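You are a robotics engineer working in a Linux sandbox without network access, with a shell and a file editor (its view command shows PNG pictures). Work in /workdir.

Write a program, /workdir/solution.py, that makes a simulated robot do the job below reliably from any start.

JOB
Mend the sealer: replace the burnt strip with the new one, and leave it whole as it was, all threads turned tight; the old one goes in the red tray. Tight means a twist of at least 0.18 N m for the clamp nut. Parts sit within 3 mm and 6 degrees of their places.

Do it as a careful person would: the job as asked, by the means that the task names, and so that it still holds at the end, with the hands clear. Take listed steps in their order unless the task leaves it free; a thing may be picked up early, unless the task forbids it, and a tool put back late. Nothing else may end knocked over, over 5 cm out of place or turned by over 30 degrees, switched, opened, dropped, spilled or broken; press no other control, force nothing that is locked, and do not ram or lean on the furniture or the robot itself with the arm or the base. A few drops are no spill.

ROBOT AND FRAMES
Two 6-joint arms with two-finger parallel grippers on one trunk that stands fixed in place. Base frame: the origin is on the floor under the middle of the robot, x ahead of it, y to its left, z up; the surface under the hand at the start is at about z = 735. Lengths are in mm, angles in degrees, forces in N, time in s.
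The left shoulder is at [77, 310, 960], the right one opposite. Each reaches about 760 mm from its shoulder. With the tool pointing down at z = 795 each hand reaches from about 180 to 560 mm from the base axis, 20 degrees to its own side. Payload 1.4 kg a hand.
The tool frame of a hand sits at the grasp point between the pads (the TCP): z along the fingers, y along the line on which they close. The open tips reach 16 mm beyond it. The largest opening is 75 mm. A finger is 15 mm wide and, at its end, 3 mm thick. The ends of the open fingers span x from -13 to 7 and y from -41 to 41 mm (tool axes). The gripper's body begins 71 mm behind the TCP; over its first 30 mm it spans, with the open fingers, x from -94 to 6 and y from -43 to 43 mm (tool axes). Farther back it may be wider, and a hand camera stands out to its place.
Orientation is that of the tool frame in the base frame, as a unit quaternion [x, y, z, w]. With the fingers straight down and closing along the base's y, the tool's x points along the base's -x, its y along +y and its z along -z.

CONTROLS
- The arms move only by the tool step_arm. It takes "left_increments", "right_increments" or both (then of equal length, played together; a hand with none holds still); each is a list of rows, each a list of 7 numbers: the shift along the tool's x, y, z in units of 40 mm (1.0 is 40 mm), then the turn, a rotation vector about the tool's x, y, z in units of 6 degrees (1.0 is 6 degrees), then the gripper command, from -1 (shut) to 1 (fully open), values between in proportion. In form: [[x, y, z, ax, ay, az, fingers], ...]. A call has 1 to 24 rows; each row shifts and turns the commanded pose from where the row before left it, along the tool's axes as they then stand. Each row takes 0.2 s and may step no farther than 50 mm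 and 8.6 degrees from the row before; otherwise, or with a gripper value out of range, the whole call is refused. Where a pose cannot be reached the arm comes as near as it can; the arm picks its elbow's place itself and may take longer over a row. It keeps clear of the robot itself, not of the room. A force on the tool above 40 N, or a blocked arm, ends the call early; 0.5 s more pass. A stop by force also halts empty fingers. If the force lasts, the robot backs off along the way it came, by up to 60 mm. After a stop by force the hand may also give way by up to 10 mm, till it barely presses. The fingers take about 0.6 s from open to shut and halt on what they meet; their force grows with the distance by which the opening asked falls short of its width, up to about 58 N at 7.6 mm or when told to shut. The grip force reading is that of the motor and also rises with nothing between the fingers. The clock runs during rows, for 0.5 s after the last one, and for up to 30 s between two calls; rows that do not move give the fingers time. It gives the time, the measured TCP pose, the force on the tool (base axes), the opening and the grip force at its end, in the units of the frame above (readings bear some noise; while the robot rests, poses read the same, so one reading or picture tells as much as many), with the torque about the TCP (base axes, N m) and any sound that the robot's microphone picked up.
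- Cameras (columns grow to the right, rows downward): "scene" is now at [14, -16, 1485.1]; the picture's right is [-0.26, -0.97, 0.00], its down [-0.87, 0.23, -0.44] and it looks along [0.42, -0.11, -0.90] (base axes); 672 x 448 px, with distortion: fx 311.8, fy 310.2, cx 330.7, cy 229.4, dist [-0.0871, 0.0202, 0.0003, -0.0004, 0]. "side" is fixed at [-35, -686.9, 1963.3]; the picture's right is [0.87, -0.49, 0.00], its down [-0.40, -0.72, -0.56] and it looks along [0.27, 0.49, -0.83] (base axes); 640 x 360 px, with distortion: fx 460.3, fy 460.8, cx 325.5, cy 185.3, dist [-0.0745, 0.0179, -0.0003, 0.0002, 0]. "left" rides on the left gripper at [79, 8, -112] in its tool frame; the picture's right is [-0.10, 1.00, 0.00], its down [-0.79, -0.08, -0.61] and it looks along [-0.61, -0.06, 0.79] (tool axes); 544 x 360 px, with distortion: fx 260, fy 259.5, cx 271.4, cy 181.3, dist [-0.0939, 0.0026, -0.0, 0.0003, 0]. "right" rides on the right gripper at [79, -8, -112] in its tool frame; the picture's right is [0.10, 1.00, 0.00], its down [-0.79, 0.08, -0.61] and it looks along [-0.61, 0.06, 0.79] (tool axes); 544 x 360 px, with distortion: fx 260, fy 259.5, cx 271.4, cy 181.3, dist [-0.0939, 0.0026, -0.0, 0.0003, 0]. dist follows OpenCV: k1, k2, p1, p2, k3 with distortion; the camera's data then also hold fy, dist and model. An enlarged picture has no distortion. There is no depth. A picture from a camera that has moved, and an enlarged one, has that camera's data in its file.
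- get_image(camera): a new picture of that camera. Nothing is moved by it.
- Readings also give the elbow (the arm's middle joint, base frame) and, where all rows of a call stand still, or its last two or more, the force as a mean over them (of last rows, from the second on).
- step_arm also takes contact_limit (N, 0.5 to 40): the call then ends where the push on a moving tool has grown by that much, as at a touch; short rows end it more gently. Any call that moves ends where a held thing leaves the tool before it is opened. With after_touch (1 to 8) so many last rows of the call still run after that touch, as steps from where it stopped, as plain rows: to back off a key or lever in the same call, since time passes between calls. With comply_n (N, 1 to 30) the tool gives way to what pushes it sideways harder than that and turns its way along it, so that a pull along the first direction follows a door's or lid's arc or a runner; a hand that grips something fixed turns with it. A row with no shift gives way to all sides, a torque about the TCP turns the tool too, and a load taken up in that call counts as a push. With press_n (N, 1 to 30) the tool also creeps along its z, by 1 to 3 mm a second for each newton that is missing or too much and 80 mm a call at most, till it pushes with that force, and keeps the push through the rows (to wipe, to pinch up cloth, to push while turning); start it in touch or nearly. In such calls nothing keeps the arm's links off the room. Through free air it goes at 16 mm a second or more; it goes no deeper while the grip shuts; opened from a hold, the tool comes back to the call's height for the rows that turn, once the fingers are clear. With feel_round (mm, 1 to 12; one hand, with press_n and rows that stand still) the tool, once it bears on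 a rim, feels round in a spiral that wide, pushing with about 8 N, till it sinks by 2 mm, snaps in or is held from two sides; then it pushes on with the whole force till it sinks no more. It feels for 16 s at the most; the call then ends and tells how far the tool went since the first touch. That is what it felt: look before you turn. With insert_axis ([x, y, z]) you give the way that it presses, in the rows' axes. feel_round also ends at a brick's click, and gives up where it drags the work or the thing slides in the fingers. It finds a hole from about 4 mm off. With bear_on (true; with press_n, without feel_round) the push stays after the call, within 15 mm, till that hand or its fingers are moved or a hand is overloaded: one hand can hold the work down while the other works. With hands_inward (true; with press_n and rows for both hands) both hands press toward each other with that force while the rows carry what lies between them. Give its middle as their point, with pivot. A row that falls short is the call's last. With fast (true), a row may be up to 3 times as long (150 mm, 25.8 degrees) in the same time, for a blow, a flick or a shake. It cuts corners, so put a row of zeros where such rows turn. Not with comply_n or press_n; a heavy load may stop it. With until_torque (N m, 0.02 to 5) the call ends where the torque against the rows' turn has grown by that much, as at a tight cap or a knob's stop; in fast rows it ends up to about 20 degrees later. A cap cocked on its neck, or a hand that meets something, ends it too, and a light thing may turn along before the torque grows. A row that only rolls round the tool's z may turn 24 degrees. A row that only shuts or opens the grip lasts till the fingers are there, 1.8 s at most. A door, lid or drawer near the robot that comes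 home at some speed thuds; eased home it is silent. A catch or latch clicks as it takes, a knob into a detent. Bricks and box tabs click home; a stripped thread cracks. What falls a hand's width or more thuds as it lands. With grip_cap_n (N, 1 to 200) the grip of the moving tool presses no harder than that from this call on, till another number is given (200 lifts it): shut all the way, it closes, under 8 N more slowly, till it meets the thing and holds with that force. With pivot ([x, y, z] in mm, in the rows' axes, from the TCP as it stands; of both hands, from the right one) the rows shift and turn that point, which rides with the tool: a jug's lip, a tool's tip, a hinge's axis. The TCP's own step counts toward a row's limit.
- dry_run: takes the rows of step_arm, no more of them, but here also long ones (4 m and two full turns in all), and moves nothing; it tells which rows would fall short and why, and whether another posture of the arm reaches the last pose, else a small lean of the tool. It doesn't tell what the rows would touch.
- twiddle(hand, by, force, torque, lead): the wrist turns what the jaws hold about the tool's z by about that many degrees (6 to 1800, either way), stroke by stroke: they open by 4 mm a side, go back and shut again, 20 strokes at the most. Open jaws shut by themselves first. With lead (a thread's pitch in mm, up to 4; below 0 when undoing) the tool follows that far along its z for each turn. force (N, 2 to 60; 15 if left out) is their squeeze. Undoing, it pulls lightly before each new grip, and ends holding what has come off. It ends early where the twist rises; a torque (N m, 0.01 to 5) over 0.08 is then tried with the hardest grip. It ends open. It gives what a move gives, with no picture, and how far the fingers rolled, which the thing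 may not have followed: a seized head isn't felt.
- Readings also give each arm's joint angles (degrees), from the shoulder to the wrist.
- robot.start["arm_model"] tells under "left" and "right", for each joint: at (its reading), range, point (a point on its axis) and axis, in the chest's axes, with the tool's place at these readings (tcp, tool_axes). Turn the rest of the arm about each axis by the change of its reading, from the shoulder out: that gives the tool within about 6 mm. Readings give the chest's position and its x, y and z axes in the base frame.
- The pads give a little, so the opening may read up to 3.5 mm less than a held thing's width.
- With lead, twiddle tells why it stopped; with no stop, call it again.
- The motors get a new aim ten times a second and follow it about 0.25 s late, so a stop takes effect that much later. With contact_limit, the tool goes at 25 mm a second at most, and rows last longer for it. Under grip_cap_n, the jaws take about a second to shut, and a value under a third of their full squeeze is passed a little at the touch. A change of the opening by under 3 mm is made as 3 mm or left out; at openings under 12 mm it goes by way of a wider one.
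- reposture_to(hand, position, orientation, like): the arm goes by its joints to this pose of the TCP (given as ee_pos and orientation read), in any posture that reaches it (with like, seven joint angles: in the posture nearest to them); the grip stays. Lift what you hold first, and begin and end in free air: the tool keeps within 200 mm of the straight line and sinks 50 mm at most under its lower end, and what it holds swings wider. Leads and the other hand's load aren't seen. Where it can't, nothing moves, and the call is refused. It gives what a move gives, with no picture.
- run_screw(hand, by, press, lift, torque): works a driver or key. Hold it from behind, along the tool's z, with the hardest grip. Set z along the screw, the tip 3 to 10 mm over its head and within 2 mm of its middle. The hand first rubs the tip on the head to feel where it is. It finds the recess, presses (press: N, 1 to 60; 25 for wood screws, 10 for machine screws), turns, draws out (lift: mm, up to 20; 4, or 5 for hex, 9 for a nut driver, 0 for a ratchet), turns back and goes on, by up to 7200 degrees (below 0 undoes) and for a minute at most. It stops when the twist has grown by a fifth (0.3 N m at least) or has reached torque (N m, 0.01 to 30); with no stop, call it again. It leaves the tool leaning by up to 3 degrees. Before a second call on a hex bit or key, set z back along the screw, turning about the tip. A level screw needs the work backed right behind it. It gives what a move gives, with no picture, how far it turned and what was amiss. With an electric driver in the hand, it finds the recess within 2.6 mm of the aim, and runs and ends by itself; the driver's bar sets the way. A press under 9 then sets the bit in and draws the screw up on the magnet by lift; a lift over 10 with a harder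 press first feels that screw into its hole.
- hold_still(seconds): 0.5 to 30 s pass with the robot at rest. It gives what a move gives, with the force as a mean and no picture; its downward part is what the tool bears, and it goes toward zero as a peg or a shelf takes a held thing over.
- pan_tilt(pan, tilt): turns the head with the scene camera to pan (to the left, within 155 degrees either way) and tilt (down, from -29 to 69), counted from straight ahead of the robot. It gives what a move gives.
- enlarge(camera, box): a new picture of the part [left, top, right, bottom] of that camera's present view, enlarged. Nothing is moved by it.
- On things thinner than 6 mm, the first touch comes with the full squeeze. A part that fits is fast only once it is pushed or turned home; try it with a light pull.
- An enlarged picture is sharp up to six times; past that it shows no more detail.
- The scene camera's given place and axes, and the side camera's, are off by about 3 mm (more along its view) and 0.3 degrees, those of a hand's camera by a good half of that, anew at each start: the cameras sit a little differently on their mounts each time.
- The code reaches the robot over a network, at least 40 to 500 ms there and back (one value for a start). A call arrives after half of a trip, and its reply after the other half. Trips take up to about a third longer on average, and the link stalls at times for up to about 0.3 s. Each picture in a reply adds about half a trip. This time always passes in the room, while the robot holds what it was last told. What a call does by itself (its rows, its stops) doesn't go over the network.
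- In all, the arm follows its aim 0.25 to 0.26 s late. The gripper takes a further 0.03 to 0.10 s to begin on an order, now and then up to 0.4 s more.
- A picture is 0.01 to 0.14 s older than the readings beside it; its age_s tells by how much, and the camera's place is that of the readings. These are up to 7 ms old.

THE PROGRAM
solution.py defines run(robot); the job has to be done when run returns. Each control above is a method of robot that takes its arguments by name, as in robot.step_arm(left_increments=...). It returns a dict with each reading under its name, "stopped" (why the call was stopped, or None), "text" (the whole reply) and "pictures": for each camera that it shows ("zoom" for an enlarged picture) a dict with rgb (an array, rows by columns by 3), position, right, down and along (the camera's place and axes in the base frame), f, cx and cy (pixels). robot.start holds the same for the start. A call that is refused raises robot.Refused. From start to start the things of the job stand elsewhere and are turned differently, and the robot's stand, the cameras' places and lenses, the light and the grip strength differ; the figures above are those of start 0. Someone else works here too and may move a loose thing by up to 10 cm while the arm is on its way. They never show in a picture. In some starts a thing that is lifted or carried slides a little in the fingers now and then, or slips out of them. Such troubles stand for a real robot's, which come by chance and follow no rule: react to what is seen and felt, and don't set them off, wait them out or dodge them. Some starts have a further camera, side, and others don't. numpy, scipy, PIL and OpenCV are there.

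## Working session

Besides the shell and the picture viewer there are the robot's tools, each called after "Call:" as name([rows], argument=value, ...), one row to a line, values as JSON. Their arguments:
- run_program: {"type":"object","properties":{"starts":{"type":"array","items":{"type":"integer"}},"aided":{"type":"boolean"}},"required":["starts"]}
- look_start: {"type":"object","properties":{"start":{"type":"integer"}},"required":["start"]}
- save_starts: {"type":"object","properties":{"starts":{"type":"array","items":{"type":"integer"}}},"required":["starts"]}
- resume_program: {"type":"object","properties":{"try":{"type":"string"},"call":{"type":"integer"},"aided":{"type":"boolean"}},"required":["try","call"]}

Start 0 reads:
clock: 0.0
left_ee_pos: [266.5, 454.3, 991.0]
left_orientation: [-0.002, 1.0, 0.006, -0.001]
left_force: [-0.7, -0.1, -0.2]
left_moment: [-0.03, 0.0, 0.01]
left_opening: 75.0
left_gripper_force: 0.1
left_joint angles: [-31.3, 4.6, 0.0, 97.4, 77.8, 90.6, -31.0]
left_elbow: [94.9, 321.1, 1223.1]
right_ee_pos: [257.3, -470.4, 992.3]
right_orientation: [0.003, 1.0, -0.006, -0.002]
right_force: [-0.7, 0.8, 0.6]
right_moment: [-0.02, 0.0, 0.0]
right_opening: 75.0
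right_gripper_force: 0.0
right_joint angles: [-35.0, 4.8, 0.0, 96.8, 78.2, 90.7, -34.7]
right_elbow: [95.0, -324.0, 1222.9]
chest position: [-0.1, 0.0, 960.0]
chest axes: [[1.0, 0.0004, 0.0], [-0.0004, 1.0, 0.0], [0.0, 0.0, 1.0]]
head pan, tilt: [-15.0, 63.9]
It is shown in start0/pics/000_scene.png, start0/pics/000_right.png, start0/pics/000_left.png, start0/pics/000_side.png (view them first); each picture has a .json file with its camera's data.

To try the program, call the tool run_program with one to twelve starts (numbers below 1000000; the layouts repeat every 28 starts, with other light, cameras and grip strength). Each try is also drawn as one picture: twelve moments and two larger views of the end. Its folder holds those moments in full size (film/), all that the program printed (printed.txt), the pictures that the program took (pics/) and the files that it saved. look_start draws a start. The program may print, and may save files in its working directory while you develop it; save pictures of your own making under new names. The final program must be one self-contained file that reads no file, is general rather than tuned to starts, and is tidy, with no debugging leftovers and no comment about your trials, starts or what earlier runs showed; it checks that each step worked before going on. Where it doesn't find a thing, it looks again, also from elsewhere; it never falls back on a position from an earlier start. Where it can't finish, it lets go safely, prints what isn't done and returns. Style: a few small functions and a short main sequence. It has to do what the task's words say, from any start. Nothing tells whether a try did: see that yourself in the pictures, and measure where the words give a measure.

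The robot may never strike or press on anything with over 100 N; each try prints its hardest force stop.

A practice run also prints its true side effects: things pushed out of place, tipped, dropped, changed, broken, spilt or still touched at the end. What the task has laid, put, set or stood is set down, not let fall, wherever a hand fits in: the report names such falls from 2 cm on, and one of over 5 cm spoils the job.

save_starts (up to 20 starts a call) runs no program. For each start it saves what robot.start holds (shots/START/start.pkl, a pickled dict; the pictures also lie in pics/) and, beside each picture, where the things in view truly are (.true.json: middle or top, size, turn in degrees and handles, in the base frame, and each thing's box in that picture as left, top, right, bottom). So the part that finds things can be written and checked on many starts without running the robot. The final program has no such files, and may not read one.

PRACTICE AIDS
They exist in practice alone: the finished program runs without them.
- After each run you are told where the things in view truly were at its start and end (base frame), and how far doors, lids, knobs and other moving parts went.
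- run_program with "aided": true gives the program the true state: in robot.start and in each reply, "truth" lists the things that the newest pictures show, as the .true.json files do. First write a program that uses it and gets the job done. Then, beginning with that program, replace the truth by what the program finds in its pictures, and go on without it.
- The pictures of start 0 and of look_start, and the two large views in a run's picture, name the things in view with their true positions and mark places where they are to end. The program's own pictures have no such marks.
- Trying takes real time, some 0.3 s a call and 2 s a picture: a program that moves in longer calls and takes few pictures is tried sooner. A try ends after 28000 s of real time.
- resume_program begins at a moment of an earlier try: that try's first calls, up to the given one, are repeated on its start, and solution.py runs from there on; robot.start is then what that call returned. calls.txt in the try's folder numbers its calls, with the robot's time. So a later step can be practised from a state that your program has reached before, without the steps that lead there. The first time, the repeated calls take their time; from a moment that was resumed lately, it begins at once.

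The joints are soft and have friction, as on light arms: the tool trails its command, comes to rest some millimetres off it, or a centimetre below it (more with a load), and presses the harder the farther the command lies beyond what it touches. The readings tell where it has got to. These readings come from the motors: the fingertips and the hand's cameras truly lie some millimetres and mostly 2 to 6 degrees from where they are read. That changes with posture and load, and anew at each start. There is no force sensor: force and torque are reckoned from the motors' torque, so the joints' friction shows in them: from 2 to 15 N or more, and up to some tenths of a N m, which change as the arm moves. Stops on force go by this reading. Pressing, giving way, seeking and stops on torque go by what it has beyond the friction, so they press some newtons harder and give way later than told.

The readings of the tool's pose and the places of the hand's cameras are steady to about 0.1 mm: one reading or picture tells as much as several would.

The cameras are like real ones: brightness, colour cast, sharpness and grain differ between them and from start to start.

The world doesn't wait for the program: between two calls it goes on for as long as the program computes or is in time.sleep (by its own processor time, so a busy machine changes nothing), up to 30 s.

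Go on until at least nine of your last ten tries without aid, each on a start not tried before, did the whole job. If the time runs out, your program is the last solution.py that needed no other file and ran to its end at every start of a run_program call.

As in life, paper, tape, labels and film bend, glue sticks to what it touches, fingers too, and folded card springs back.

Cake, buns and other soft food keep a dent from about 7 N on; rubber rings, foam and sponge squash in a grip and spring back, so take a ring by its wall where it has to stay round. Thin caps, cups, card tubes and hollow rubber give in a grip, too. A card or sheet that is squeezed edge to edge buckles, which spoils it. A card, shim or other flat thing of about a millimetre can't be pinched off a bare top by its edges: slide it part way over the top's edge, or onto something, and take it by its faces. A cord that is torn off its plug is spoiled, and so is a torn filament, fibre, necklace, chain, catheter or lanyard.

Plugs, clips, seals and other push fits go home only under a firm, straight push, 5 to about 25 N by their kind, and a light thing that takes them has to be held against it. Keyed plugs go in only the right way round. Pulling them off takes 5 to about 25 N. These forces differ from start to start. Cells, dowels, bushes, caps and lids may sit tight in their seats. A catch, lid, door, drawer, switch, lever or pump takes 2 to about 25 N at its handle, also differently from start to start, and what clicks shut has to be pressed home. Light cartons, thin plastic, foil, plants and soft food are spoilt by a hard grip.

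```bash
cd /workdir; ls -laR . | head -50; cat start0/pics/*.json; nproc; free -g; python3 -c "import cv2, scipy, numpy; print(cv2.__version__, scipy.__version__, numpy.__version__)"
```

```text
.:
total 16
drwxr-xr-x  4 agent agent 4096 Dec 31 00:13 .
drwxr-xr-x 22 root  root  4096 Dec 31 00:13 ..
drwxr-xr-x  2 agent agent 4096 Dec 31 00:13 pics
drwxr-xr-x  3 agent agent 4096 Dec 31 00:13 start0

./pics:
total 8
drwxr-xr-x 2 agent agent 4096 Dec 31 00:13 .
drwxr-xr-x 4 agent agent 4096 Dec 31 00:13 ..

./start0:
total 12
drwxr-xr-x 3 agent agent 4096 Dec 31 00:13 .
drwxr-xr-x 4 agent agent 4096 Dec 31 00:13 ..
drwxr-xr-x 2 agent agent 4096 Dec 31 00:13 pics

./start0/pics:
total 1328
drwxr-xr-x 2 agent agent   4096 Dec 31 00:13 .
drwxr-xr-x 3 agent agent   4096 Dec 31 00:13 ..
-rw-r--r-- 1 agent agent    273 Jan  1  1970 000_left.json
-rw-r--r-- 1 agent agent 277177 Jan  1  1970 000_left.png
-rw-r--r-- 1 agent agent    274 Jan  1  1970 000_right.json
-rw-r--r-- 1 agent agent 237330 Jan  1  1970 000_right.png
-rw-r--r-- 1 agent agent    273 Jan  1  1970 000_scene.json
-rw-r--r-- 1 agent agent 412183 Jan  1  1970 000_scene.png
-rw-r--r-- 1 agent agent    276 Jan  1  1970 000_side.json
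-rw-r--r-- 1 agent agent 402587 Jan  1  1970 000_side.png
{"position": [187.4, 460.7, 1102.6], "right": [0.0933, 0.9956, 0.0123], "down": [0.7872, -0.0813, 0.6113], "along": [0.6096, -0.0474, -0.7913], "f": 260.0, "cx": 271.4, "cy": 181.3, "fy": 259.5, "dist": [-0.0939, 0.0026, -0.0, 0.0003, 0], "model": "radial", "age_s": 0.028}{"position": [180.0, -476.0, 1105.3], "right": [-0.0929, 0.9956, -0.0117], "down": [0.7886, 0.0808, 0.6096], "along": [0.6079, 0.0475, -0.7926], "f": 260.0, "cx": 271.4, "cy": 181.3, "fy": 259.5, "dist": [-0.0939, 0.0026, -0.0, 0.0003, 0], "model": "radial", "age_s": 0.018}{"position": [14.0, -16.0, 1485.1], "right": [-0.2579, -0.9662, 0.0], "down": [-0.8677, 0.2316, -0.4399], "along": [0.425, -0.1134, -0.898], "f": 311.8, "cx": 330.7, "cy": 229.4, "fy": 310.2, "dist": [-0.0871, 0.0202, 0.0003, -0.0004, 0], "model": "radial", "age_s": 0.022}{"position": [-35.0, -686.9, 1963.3], "right": [0.8732, -0.4874, 0.0], "down": [-0.4033, -0.7225, -0.5616], "along": [0.2737, 0.4903, -0.8274], "f": 460.3, "cx": 325.5, "cy": 185.3, "fy": 460.8, "dist": [-0.0745, 0.0179, -0.0003, 0.0002, 0], "model": "radial", "age_s": 0.022}2
               total        used        free      shared  buff/cache   available
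Mem:               3           0           3           0           0           3
Swap:              0           0           0
4.12.0 1.16.1 2.3.5
```

View /workdir/start0/pics/000_scene.png

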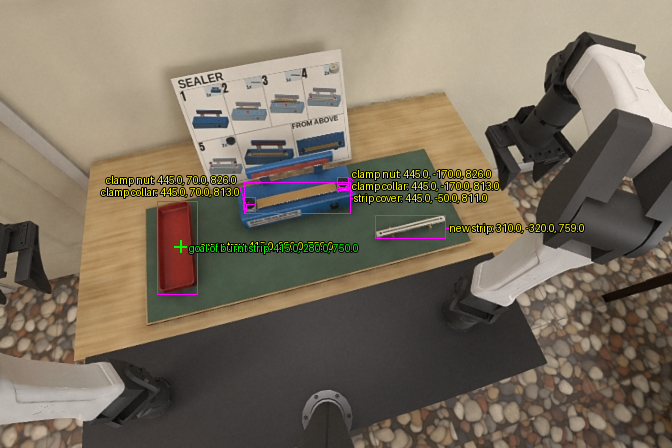

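View /workdir/start0/pics/000_right.png

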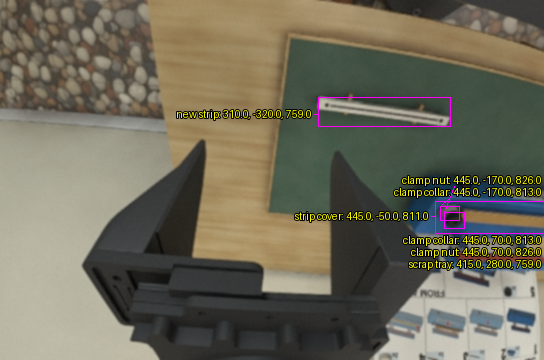

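View /workdir/start0/pics/000_left.png

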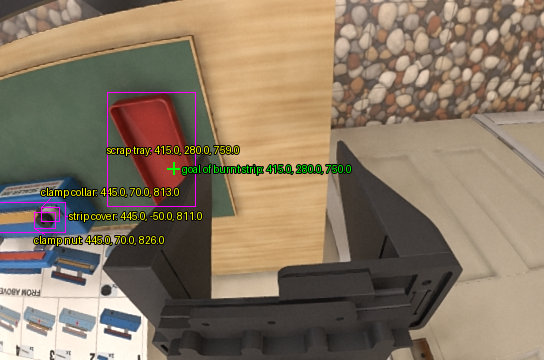

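View /workdir/start0/pics/000_side.png

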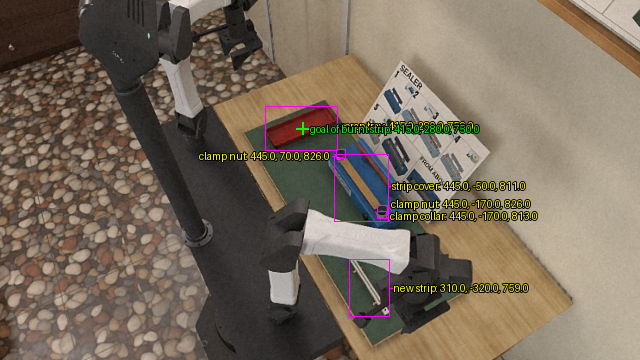

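Call:
save_starts(starts=[0,1,2,3,4,5,6,7,8,9,10,11,12,13,14,15,16,17,18,19])

```text
shots/0: start.pkl, pics/000_scene.true.json, pics/000_right.true.json, pics/000_left.true.json, pics/000_side.true.json
shots/1: start.pkl, pics/000_scene.true.json, pics/000_right.true.json, pics/000_left.true.json, pics/000_side.true.json
shots/2: start.pkl, pics/000_scene.true.json, pics/000_right.true.json, pics/000_left.true.json, pics/000_side.true.json
shots/3: start.pkl, pics/000_scene.true.json, pics/000_right.true.json, pics/000_left.true.json, pics/000_side.true.json
shots/4: start.pkl, pics/000_scene.true.json, pics/000_right.true.json, pics/000_left.true.json, pics/000_side.true.json
shots/5: start.pkl, pics/000_scene.true.json, pics/000_right.true.json, pics/000_left.true.json, pics/000_side.true.json
shots/6: start.pkl, pics/000_scene.true.json, pics/000_right.true.json, pics/000_left.true.json, pics/000_side.true.json
shots/7: start.pkl, pics/000_scene.true.json, pics/000_right.true.json, pics/000_left.true.json, pics/000_side.true.json
shots/8: start.pkl, pics/000_scene.true.json, pics/000_right.true.json, pics/000_left.true.json, pics/000_side.true.json
shots/9: start.pkl, pics/000_scene.true.json, pics/000_right.true.json, pics/000_left.true.json, pics/000_side.true.json
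shots/10: start.pkl, pics/000_scene.true.json, pics/000_right.true.json, pics/000_left.true.json, pics/000_side.true.json
shots/11: start.pkl, pics/000_scene.true.json, pics/000_right.true.json, pics/000_left.true.json, pics/000_side.true.json
shots/12: start.pkl, pics/000_scene.true.json, pics/000_right.true.json, pics/000_left.true.json, pics/000_side.true.json
shots/13: start.pkl, pics/000_scene.true.json, pics/000_right.true.json, pics/000_left.true.json, pics/000_side.true.json
shots/14: start.pkl, pics/000_scene.true.json, pics/000_right.true.json, pics/000_left.true.json, pics/000_side.true.json
shots/15: start.pkl, pics/000_scene.true.json, pics/000_right.true.json, pics/000_left.true.json, pics/000_side.true.json
shots/16: start.pkl, pics/000_scene.true.json, pics/000_right.true.json, pics/000_left.true.json, pics/000_side.true.json
shots/17: start.pkl, pics/000_scene.true.json, pics/000_right.true.json, pics/000_left.true.json, pics/000_side.true.json
shots/18: start.pkl, pics/000_scene.true.json, pics/000_right.true.json, pics/000_left.true.json, pics/000_side.true.json
shots/19: start.pkl, pics/000_scene.true.json, pics/000_right.true.json, pics/000_left.true.json, pics/000_side.true.json
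```

Call:
save_starts(starts=[20,21,22,23,24,25,26,27])

```text
shots/20: start.pkl, pics/000_scene.true.json, pics/000_right.true.json, pics/000_left.true.json, pics/000_side.true.json
shots/21: start.pkl, pics/000_scene.true.json, pics/000_right.true.json, pics/000_left.true.json, pics/000_side.true.json
shots/22: start.pkl, pics/000_scene.true.json, pics/000_right.true.json, pics/000_left.true.json, pics/000_side.true.json
shots/23: start.pkl, pics/000_scene.true.json, pics/000_right.true.json, pics/000_left.true.json, pics/000_side.true.json
shots/24: start.pkl, pics/000_scene.true.json, pics/000_right.true.json, pics/000_left.true.json, pics/000_side.true.json
shots/25: start.pkl, pics/000_scene.true.json, pics/000_right.true.json, pics/000_left.true.json, pics/000_side.true.json
shots/26: start.pkl, pics/000_scene.true.json, pics/000_right.true.json, pics/000_left.true.json, pics/000_side.true.json
shots/27: start.pkl, pics/000_scene.true.json, pics/000_right.true.json, pics/000_left.true.json, pics/000_side.true.json
```

```bash
cd /workdir; cat > solution.py <<'E'
import numpy as np
def run(robot):
    s=robot.start
    for k,v in s.items():
        if k not in('pictures',): print(k,v)
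    print([m for m in dir(robot) if not m.startswith('_')])
    for box in ([165,40,365,200],[170,55,270,135],[255,50,355,130],[190,115,290,195],[265,105,365,185],[230,140,370,240],[235,175,295,225],[310,165,370,215],[365,195,455,255],[130,190,230,300]):
        r=robot.enlarge(camera='scene',box=box)
        p=r['pictures']['zoom']
        print({k:(v if k!='rgb' else v.shape) for k,v in p.items()})
    print(r['text'])
E
```

```text
(no output)
```

Call:
run_program(starts=[0], aided=true)

```text
start 0: the program ran to its end; ended at 2 s after 10 calls; force stops 0; side effects: none; picture: runs/003_start0/film.png
truly, at the start (base frame, mm): new strip middle [310.0, -320.0, 759.0], turned -90.0 degrees; strip cover middle [445.0, -50.0, 811.0], turned -90.0 degrees; clamp collar middle [445.0, 70.0, 813.0], turned -90.0 degrees; clamp collar middle [445.0, -170.0, 813.0], turned -90.0 degrees; clamp nut middle [445.0, 70.0, 826.0], turned -90.0 degrees; clamp nut middle [445.0, -170.0, 826.0], turned -90.0 degrees; red tray top [415.0, 280.0, 750.0], turned -90.0 degrees; scrap tray middle [415.0, 280.0, 759.0], turned -90.0 degrees
truly, at the end (base frame, mm): new strip middle [310.0, -320.0, 759.0], turned -90.0 degrees; strip cover middle [445.0, -50.0, 811.0], turned -90.0 degrees; clamp collar middle [445.0, 70.0, 813.0], turned -90.0 degrees; clamp collar middle [445.0, -170.0, 813.0], turned -90.0 degrees; clamp nut middle [445.0, 70.0, 826.0], turned -90.0 degrees; clamp nut middle [445.0, -170.0, 826.0], turned -90.0 degrees; red tray top [415.0, 280.0, 750.0], turned -90.0 degrees; scrap tray middle [415.0, 280.0, 759.0], turned -90.0 degrees
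 0.2319, -0.4399]), 'along': array([ 0.425 , -0.1136, -0.898 ]), 'f': 814.6, 'cx': 518.0, 'cy': 525.3, 'age_s': 0.046, 'rgb': (448, 672, 3)}
{'position': array([  14. ,  -16. , 1485.1]), 'right': array([-0.2583, -0.9661,  0.    ]), 'down': array([-0.8676,  0.2319, -0.4399]), 'along': array([ 0.425 , -0.1136, -0.898 ]), 'f': 1583.8, 'cx': 920.1, 'cy': 935.3, 'age_s': 0.025, 'rgb': (448, 672, 3)}
{'position': array([  14. ,  -16. , 1485.1]), 'right': array([-0.2583, -0.9661,  0.    ]), 'down': array([-0.8676,  0.2319, -0.4399]), 'along': array([ 0.425 , -0.1136, -0.898 ]), 'f': 1629.3, 'cx': 474.9, 'cy': 975.0, 'age_s': 0.038, 'rgb': (448, 672, 3)}
{'position': array([  14. ,  -16. , 1485.1]), 'right': array([-0.2583, -0.9661,  0.    ]), 'down': array([-0.8676,  0.2319, -0.4399]), 'along': array([ 0.425 , -0.1136, -0.898 ]), 'f': 1668.3, 'cx': 832.5, 'cy': 633.3, 'age_s': 0.041, 'rgb': (448, 672, 3)}
{'position': array([  14. ,  -16. , 1485.1]), 'right': array([-0.2582, -0.9661,  0.    ]), 'down': array([-0.8676,  0.2319, -0.4399]), 'along': array([ 0.425 , -0.1136, -0.898 ]), 'f': 1690.4, 'cx': 422.7, 'cy': 690.2, 'age_s': 0.02, 'rgb': (448, 672, 3)}
{'position': array([  14. ,  -16. , 1485.1]), 'right': array([-0.2582, -0.9661,  0.    ]), 'down': array([-0.8676,  0.2319, -0.4399]), 'along': array([ 0.425 , -0.1136, -0.898 ]), 'f': 1367.4, 'cx': 473.3, 'cy': 400.7, 'age_s': 0.033, 'rgb': (448, 672, 3)}
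{'position': array([  14. ,  -16. , 1485.1]), 'right': array([-0.2582, -0.9661,  0.    ]), 'down': array([-0.8676,  0.2319, -0.4399]), 'along': array([ 0.425 , -0.1136, -0.898 ]), 'f': 2749.6, 'cx': 920.2, 'cy': 487.3, 'age_s': 0.036, 'rgb': (448, 672, 3)}
{'position': array([  14. ,  -16. , 1485.1]), 'right': array([-0.2582, -0.9661,  0.    ]), 'down': array([-0.8676,  0.2319, -0.4399]), 'along': array([ 0.425 , -0.1136, -0.898 ]), 'f': 2759.4, 'cx': 253.2, 'cy': 576.2, 'age_s': 0.025, 'rgb': (448, 672, 3)}
{'position': array([  14. ,  -16. , 1485.1]), 'right': array([-0.2582, -0.9661,  0.    ]), 'down': array([-0.8676,  0.2319, -0.4399]), 'along': array([ 0.425 , -0.1136, -0.898 ]), 'f': 2281.3, 'cx': -251.7, 'cy': 256.9, 'age_s': 0.038, 'rgb': (448, 672, 3)}
{'position': array([  14. ,  -16. , 1485.1]), 'right': array([-0.2582, -0.9661,  0.    ]), 'down': array([-0.8676,  0.2319, -0.4399]), 'along': array([ 0.425 , -0.1136, -0.898 ]), 'f': 1216.5, 'cx': 941.0, 'cy': 160.4, 'age_s': 0.027, 'rgb': (448, 672, 3)}
3.90 times; it has an f, cx and cy of its own
```

```bash
cd /workdir; ls -R runs/003_start0 | head -70; head -c 5000 runs/003_start0/printed.txt; cat shots/0/pics/000_scene.true.json; cat runs/003_start0/calls.txt
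```

```text
runs/003_start0:
calls.txt
film
film.png
pics
printed.txt
solution.py

runs/003_start0/film:
00_0s.png
01_0s.png
02_0s.png
03_0s.png
04_0s.png
05_0s.png
06_2s.png
07_2s.png
08_2s.png
09_2s.png
10_2s.png
11_2s.png

runs/003_start0/pics:
000_left.json
000_left.png
000_right.json
000_right.png
000_scene.json
000_scene.png
000_side.json
000_side.png
001_zoom.json
001_zoom.png
002_zoom.json
002_zoom.png
003_zoom.json
003_zoom.png
004_zoom.json
004_zoom.png
005_zoom.json
005_zoom.png
006_zoom.json
006_zoom.png
007_zoom.json
007_zoom.png
008_zoom.json
008_zoom.png
009_zoom.json
009_zoom.png
010_zoom.json
010_zoom.png
stopped None
text clock: 0.0
left_ee_pos: [266.5, 454.3, 991.0]
left_orientation: [-0.002, 1.0, 0.006, -0.001]
left_force: [-0.7, -0.1, -0.2]
left_moment: [-0.03, 0.0, 0.01]
left_opening: 75.0
left_gripper_force: 0.1
left_joint angles: [-31.3, 4.6, 0.0, 97.4, 77.8, 90.6, -31.0]
left_elbow: [94.9, 321.1, 1223.1]
right_ee_pos: [257.3, -470.4, 992.3]
right_orientation: [0.003, 1.0, -0.006, -0.002]
right_force: [-0.7, 0.8, 0.6]
right_moment: [-0.02, 0.0, 0.0]
right_opening: 75.0
right_gripper_force: 0.0
right_joint angles: [-35.0, 4.8, 0.0, 96.8, 78.2, 90.7, -34.7]
right_elbow: [95.0, -324.0, 1222.9]
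chest position: [-0.1, 0.0, 960.0]
chest axes: [[1.0, 0.0004, 0.0], [-0.0004, 1.0, 0.0], [0.0, 0.0, 1.0]]
head pan, tilt: [-15.0, 63.9]
clock 0.0
left_ee_pos [266.5, 454.3, 991.0]
left_orientation [-0.002, 1.0, 0.006, -0.001]
left_force [-0.7, -0.1, -0.2]
left_moment [-0.03, 0.0, 0.01]
left_opening 75.0
left_gripper_force 0.1
left_joint angles [-31.3, 4.6, 0.0, 97.4, 77.8, 90.6, -31.0]
left_elbow [94.9, 321.1, 1223.1]
right_ee_pos [257.3, -470.4, 992.3]
right_orientation [0.003, 1.0, -0.006, -0.002]
right_force [-0.7, 0.8, 0.6]
right_moment [-0.02, 0.0, 0.0]
right_opening 75.0
right_gripper_force 0.0
right_joint angles [-35.0, 4.8, 0.0, 96.8, 78.2, 90.7, -34.7]
right_elbow [95.0, -324.0, 1222.9]
chest position [-0.1, 0.0, 960.0]
chest axes [[1.0, 0.0004, 0.0], [-0.0004, 1.0, 0.0], [0.0, 0.0, 1.0]]
head pan, tilt [-15.0, 63.9]
truth [{'name': 'new strip', 'centre': [310.0, -320.0, 759.0], 'size': [192.0, 14.0, 10.0], 'yaw': -90.0, 'tilt': 0, 'foot_top_z': [754.0, 764.0]}, {'name': 'strip cover', 'centre': [445.0, -50.0, 811.0], 'size': [272.0, 25.0, 14.0], 'yaw': -90.0, 'tilt': 0, 'foot_top_z': [804.0, 818.0]}, {'name': 'clamp collar', 'centre': [445.0, 70.0, 813.0], 'size': [26.0, 26.0, 11.0], 'yaw': -90.0, 'tilt': 0, 'foot_top_z': [808.0, 819.0]}, {'name': 'clamp collar', 'centre': [445.0, -170.0, 813.0], 'size': [26.0, 26.0, 11.0], 'yaw': -90.0, 'tilt': 0, 'foot_top_z': [808.0, 819.0]}, {'name': 'clamp nut', 'centre': [445.0, 70.0, 826.0], 'size': [27.0, 27.0, 15.0], 'yaw': -90.0, 'tilt': 0, 'foot_top_z': [819.0, 834.0]}, {'name': 'clamp nut', 'centre': [445.0, -170.0, 826.0], 'size': [27.0, 27.0, 15.0], 'yaw': -90.0, 'tilt': 0, 'foot_top_z': [819.0, 834.0]}, {'name': 'red tray', 'top': [415.0, 280.0, 750.0], 'size': [78.0, 232.0], 'yaw': -90.0}, {'name': 'scrap tray',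 'centre': [415.0, 280.0, 759.0], 'size': [85.0, 240.0, 26.0], 'yaw': -90.0, 'tilt': 0, 'foot_top_z': [746.0, 772.0]}]
arm_model {'left': {'at': [-31.26, 4.57, 0.01, 97.36, 77.77, 90.63, -31.04], 'range': [[-148.0, 173.0], [-88.0, 118.0], [0.0, 0.0], [2.0, 175.0], [-88.0, 88.0], [2.0, 178.0], [-118.0, 118.0]], 'point': [[60.0, 300.0, -40.9], [77.1, 310.4, 0.0], [77.1, 310.4, 0.0], [95.1, 321.3, 263.2], [310.6, 452.1, 271.2], [344.7, 472.8, 197.4], [310.9, 452.7, 161.9]], 'axis': [[0.0, 0.0, -1.0], [-0.5189, 0.8549, 0.0], [0.0, 0.0, 0.0], [-0.5189, 0.8549, 0.0], [-0.5189, 0.8549, 0.0], [0.8548, 0.5189, 0.0052], [0.0013, -0.0122, 0.9999]], 'slides': [False, False, False, False, False, False, False], 'tcp': [266.7, 454.2, 31.0], 'tool_axes': [[-1.0, -0.0038, 0.0013], [-0.0038, 0.9999, 0.0122], [-0.0013, 0.0122, -0.9999]]}, 'right': {'at': [-34.96, 4.85, 0.0, 96.75, 78.15, 90.67, -34.68], 'range': [[-148.0, 173.0], [-88.0, 118.0], [0.0, 0.0], [2.0, 175.0], [-88.0, 88.0], [2.0, 178.0], [-118.0, 118.0]], 'point': [[60.0, -300.0, -40.9], [76.4, -311.4, 0.0], [76.4, -311.4, 0.0], [94.7, -324.2, 263.1], [301.3, -468.6, 272.6], [333.9, -491.5, 198.7], [301.4, -469.3, 163.3]], 'axis': [[0.0, 0.0, 1.0], [0.573, 0.8196, 0.0], [0.0, 0.0, 0.0], [0.573, 0.8196, 0.0], [0.573, 0.8196, 0.0], [-0.8196, 0.5729, -0.0043], [-0.0032, -0.012, -0.9999]], 'slides': [False, False, False, False, False, False, False], 'tcp': [257.0, -470.6, 32.4], 'tool_axes': [[-1.0, 0.0049, 0.0031], [0.0048, 0.9999, -0.0121], [-0.0032, -0.012, -0.9999]]}}
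['Refused', 'start']
{'position': array([  14. ,  -16. , 1485.1]), 'right': array([-0.2582, -0.9661,  0.    ]), 'down': array([-0.8676,  0.2319, -0.4399]), 'along': array([ 0.425 , -0.1136, -0.898 ]), 'f': 814.6, 'cx': 518.0, 'cy': 525.3, 'age_s': 0.046, 'rgb': (448, 672, 3)}
{'position': array([  14. ,  -16. , 1485.1]), 'right': array([-0.2583, -0.9661,  0.    ]), 'down': array([-0.8676,  0.2319, -0.4399]), 'along': array([ 0.425 , -0.1136, -0.898 ]), 'f': 1583.8, 'cx': 920.1, 'cy': 935.3, 'age_s': 0.025, 'rgb': (448, 672, 3)}
{'position': array([  14. ,  -16. , 1485.1]), 'right': array([-0.2583, -0.9661,  0.    ]), 'down': array([-0.8676,  0.2319, -0.4399]), 'along': array([ 0.425 , -0.1136, -0.898 ]), 'f': 1629.3, 'cx': 474.9, 'cy': 975.0, 'age_s': 0.038, 'rgb': (448, 672, 3)}
{'position': array([  14. ,  -16. , 1485.1]), 'right': array([-0.2583, -0.9661,  0.    ]), 'down': array([-0.8676,  0.2319, -0.4399]), 'along': array([ 0.425 , -0.1136, -0.898 ]), 'f': 1668.3, 'cx': 832.5, 'cy': 633.3, 'age_s': 0.041, 'rgb': (448, 672, 3)}
{'position{"time_s": 0.0, "things": [{"name": "new strip", "centre": [310.0, -320.0, 759.0], "size": [192.0, 14.0, 10.0], "yaw": -90.0, "tilt": 0, "foot_top_z": [754.0, 764.0], "box": [375, 215, 445, 238]}, {"name": "strip cover", "centre": [445.0, -50.0, 811.0], "size": [272.0, 25.0, 14.0], "yaw": -90.0, "tilt": 0, "foot_top_z": [804.0, 818.0], "box": [244, 182, 350, 213]}, {"name": "clamp collar", "centre": [445.0, 70.0, 813.0], "size": [26.0, 26.0, 11.0], "yaw": -90.0, "tilt": 0, "foot_top_z": [808.0, 819.0], "box": [246, 204, 255, 211]}, {"name": "clamp collar", "centre": [445.0, -170.0, 813.0], "size": [26.0, 26.0, 11.0], "yaw": -90.0, "tilt": 0, "foot_top_z": [808.0, 819.0], "box": [337, 184, 348, 190]}, {"name": "clamp nut", "centre": [445.0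, 70.0, 826.0], "size": [27.0, 27.0, 15.0], "yaw": -90.0, "tilt": 0, "foot_top_z": [819.0, 834.0], "box": [243, 197, 255, 209]}, {"name": "clamp nut", "centre": [445.0, -170.0, 826.0], "size": [27.0, 27.0, 15.0], "yaw": -90.0, "tilt": 0, "foot_top_z": [819.0, 834.0], "box": [337, 177, 348, 188]}, {"name": "red tray", "top": [415.0, 280.0, 750.0], "size": [78.0, 232.0], "yaw": -90.0}, {"name": "scrap tray", "centre": [415.0, 280.0, 759.0], "size": [85.0, 240.0, 26.0], "yaw": -90.0, "tilt": 0, "foot_top_z": [746.0, 772.0], "box": [157, 201, 197, 294]}]}1 0.1 s enlarge
2 0.3 s enlarge
3 0.5 s enlarge
4 0.6 s enlarge
5 0.8 s enlarge
6 1.0 s enlarge
7 1.1 s enlarge
8 1.3 s enlarge
9 1.5 s enlarge
10 1.7 s enlarge
```

View /workdir/runs/003_start0/pics/001_zoom.png

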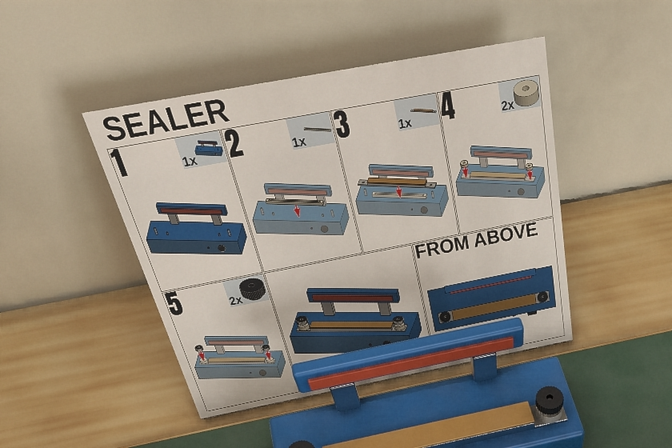

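```bash
cd /workdir; mkdir -p tmp; cat > mont.py <<'E'
import sys, cv2, numpy as np
def mont(files,out,cols=2,w=None,label=True):
    ims=[cv2.imread(f) if isinstance(f,str) else f for f in files]
    if w: ims=[cv2.resize(i,(w,int(i.shape[0]*w/i.shape[1])),interpolation=cv2.INTER_AREA if w<i.shape[1] else cv2.INTER_CUBIC) for i in ims]
    H=max(i.shape[0] for i in ims);W=max(i.shape[1] for i in ims)
    rows=(len(ims)+cols-1)//cols
    o=np.zeros((rows*H,cols*W,3),np.uint8)
    for k,i in enumerate(ims):
        i=i.copy()
        if label and isinstance(files[k],str):
            t='/'.join(files[k].replace('pics/','').split('/')[-2:])[:-4]
            cv2.putText(i,t,(3,14),0,0.45,(0,255,255),1,cv2.LINE_AA)
        o[k//cols*H:k//cols*H+i.shape[0],k%cols*W:k%cols*W+i.shape[1]]=i
    cv2.imwrite(out,o)
if __name__=='__main__':
    mont(sys.argv[4:],sys.argv[1],int(sys.argv[2]),int(sys.argv[3]) or None)
E
P=runs/003_start0/pics; python3 mont.py tmp/a.png 2 0 $P/002_zoom.png $P/003_zoom.png $P/004_zoom.png $P/005_zoom.png;  python3 mont.py tmp/b.png 2 0 $P/006_zoom.png $P/007_zoom.png $P/008_zoom.png $P/009_zoom.png
```

```text
(no output)
```

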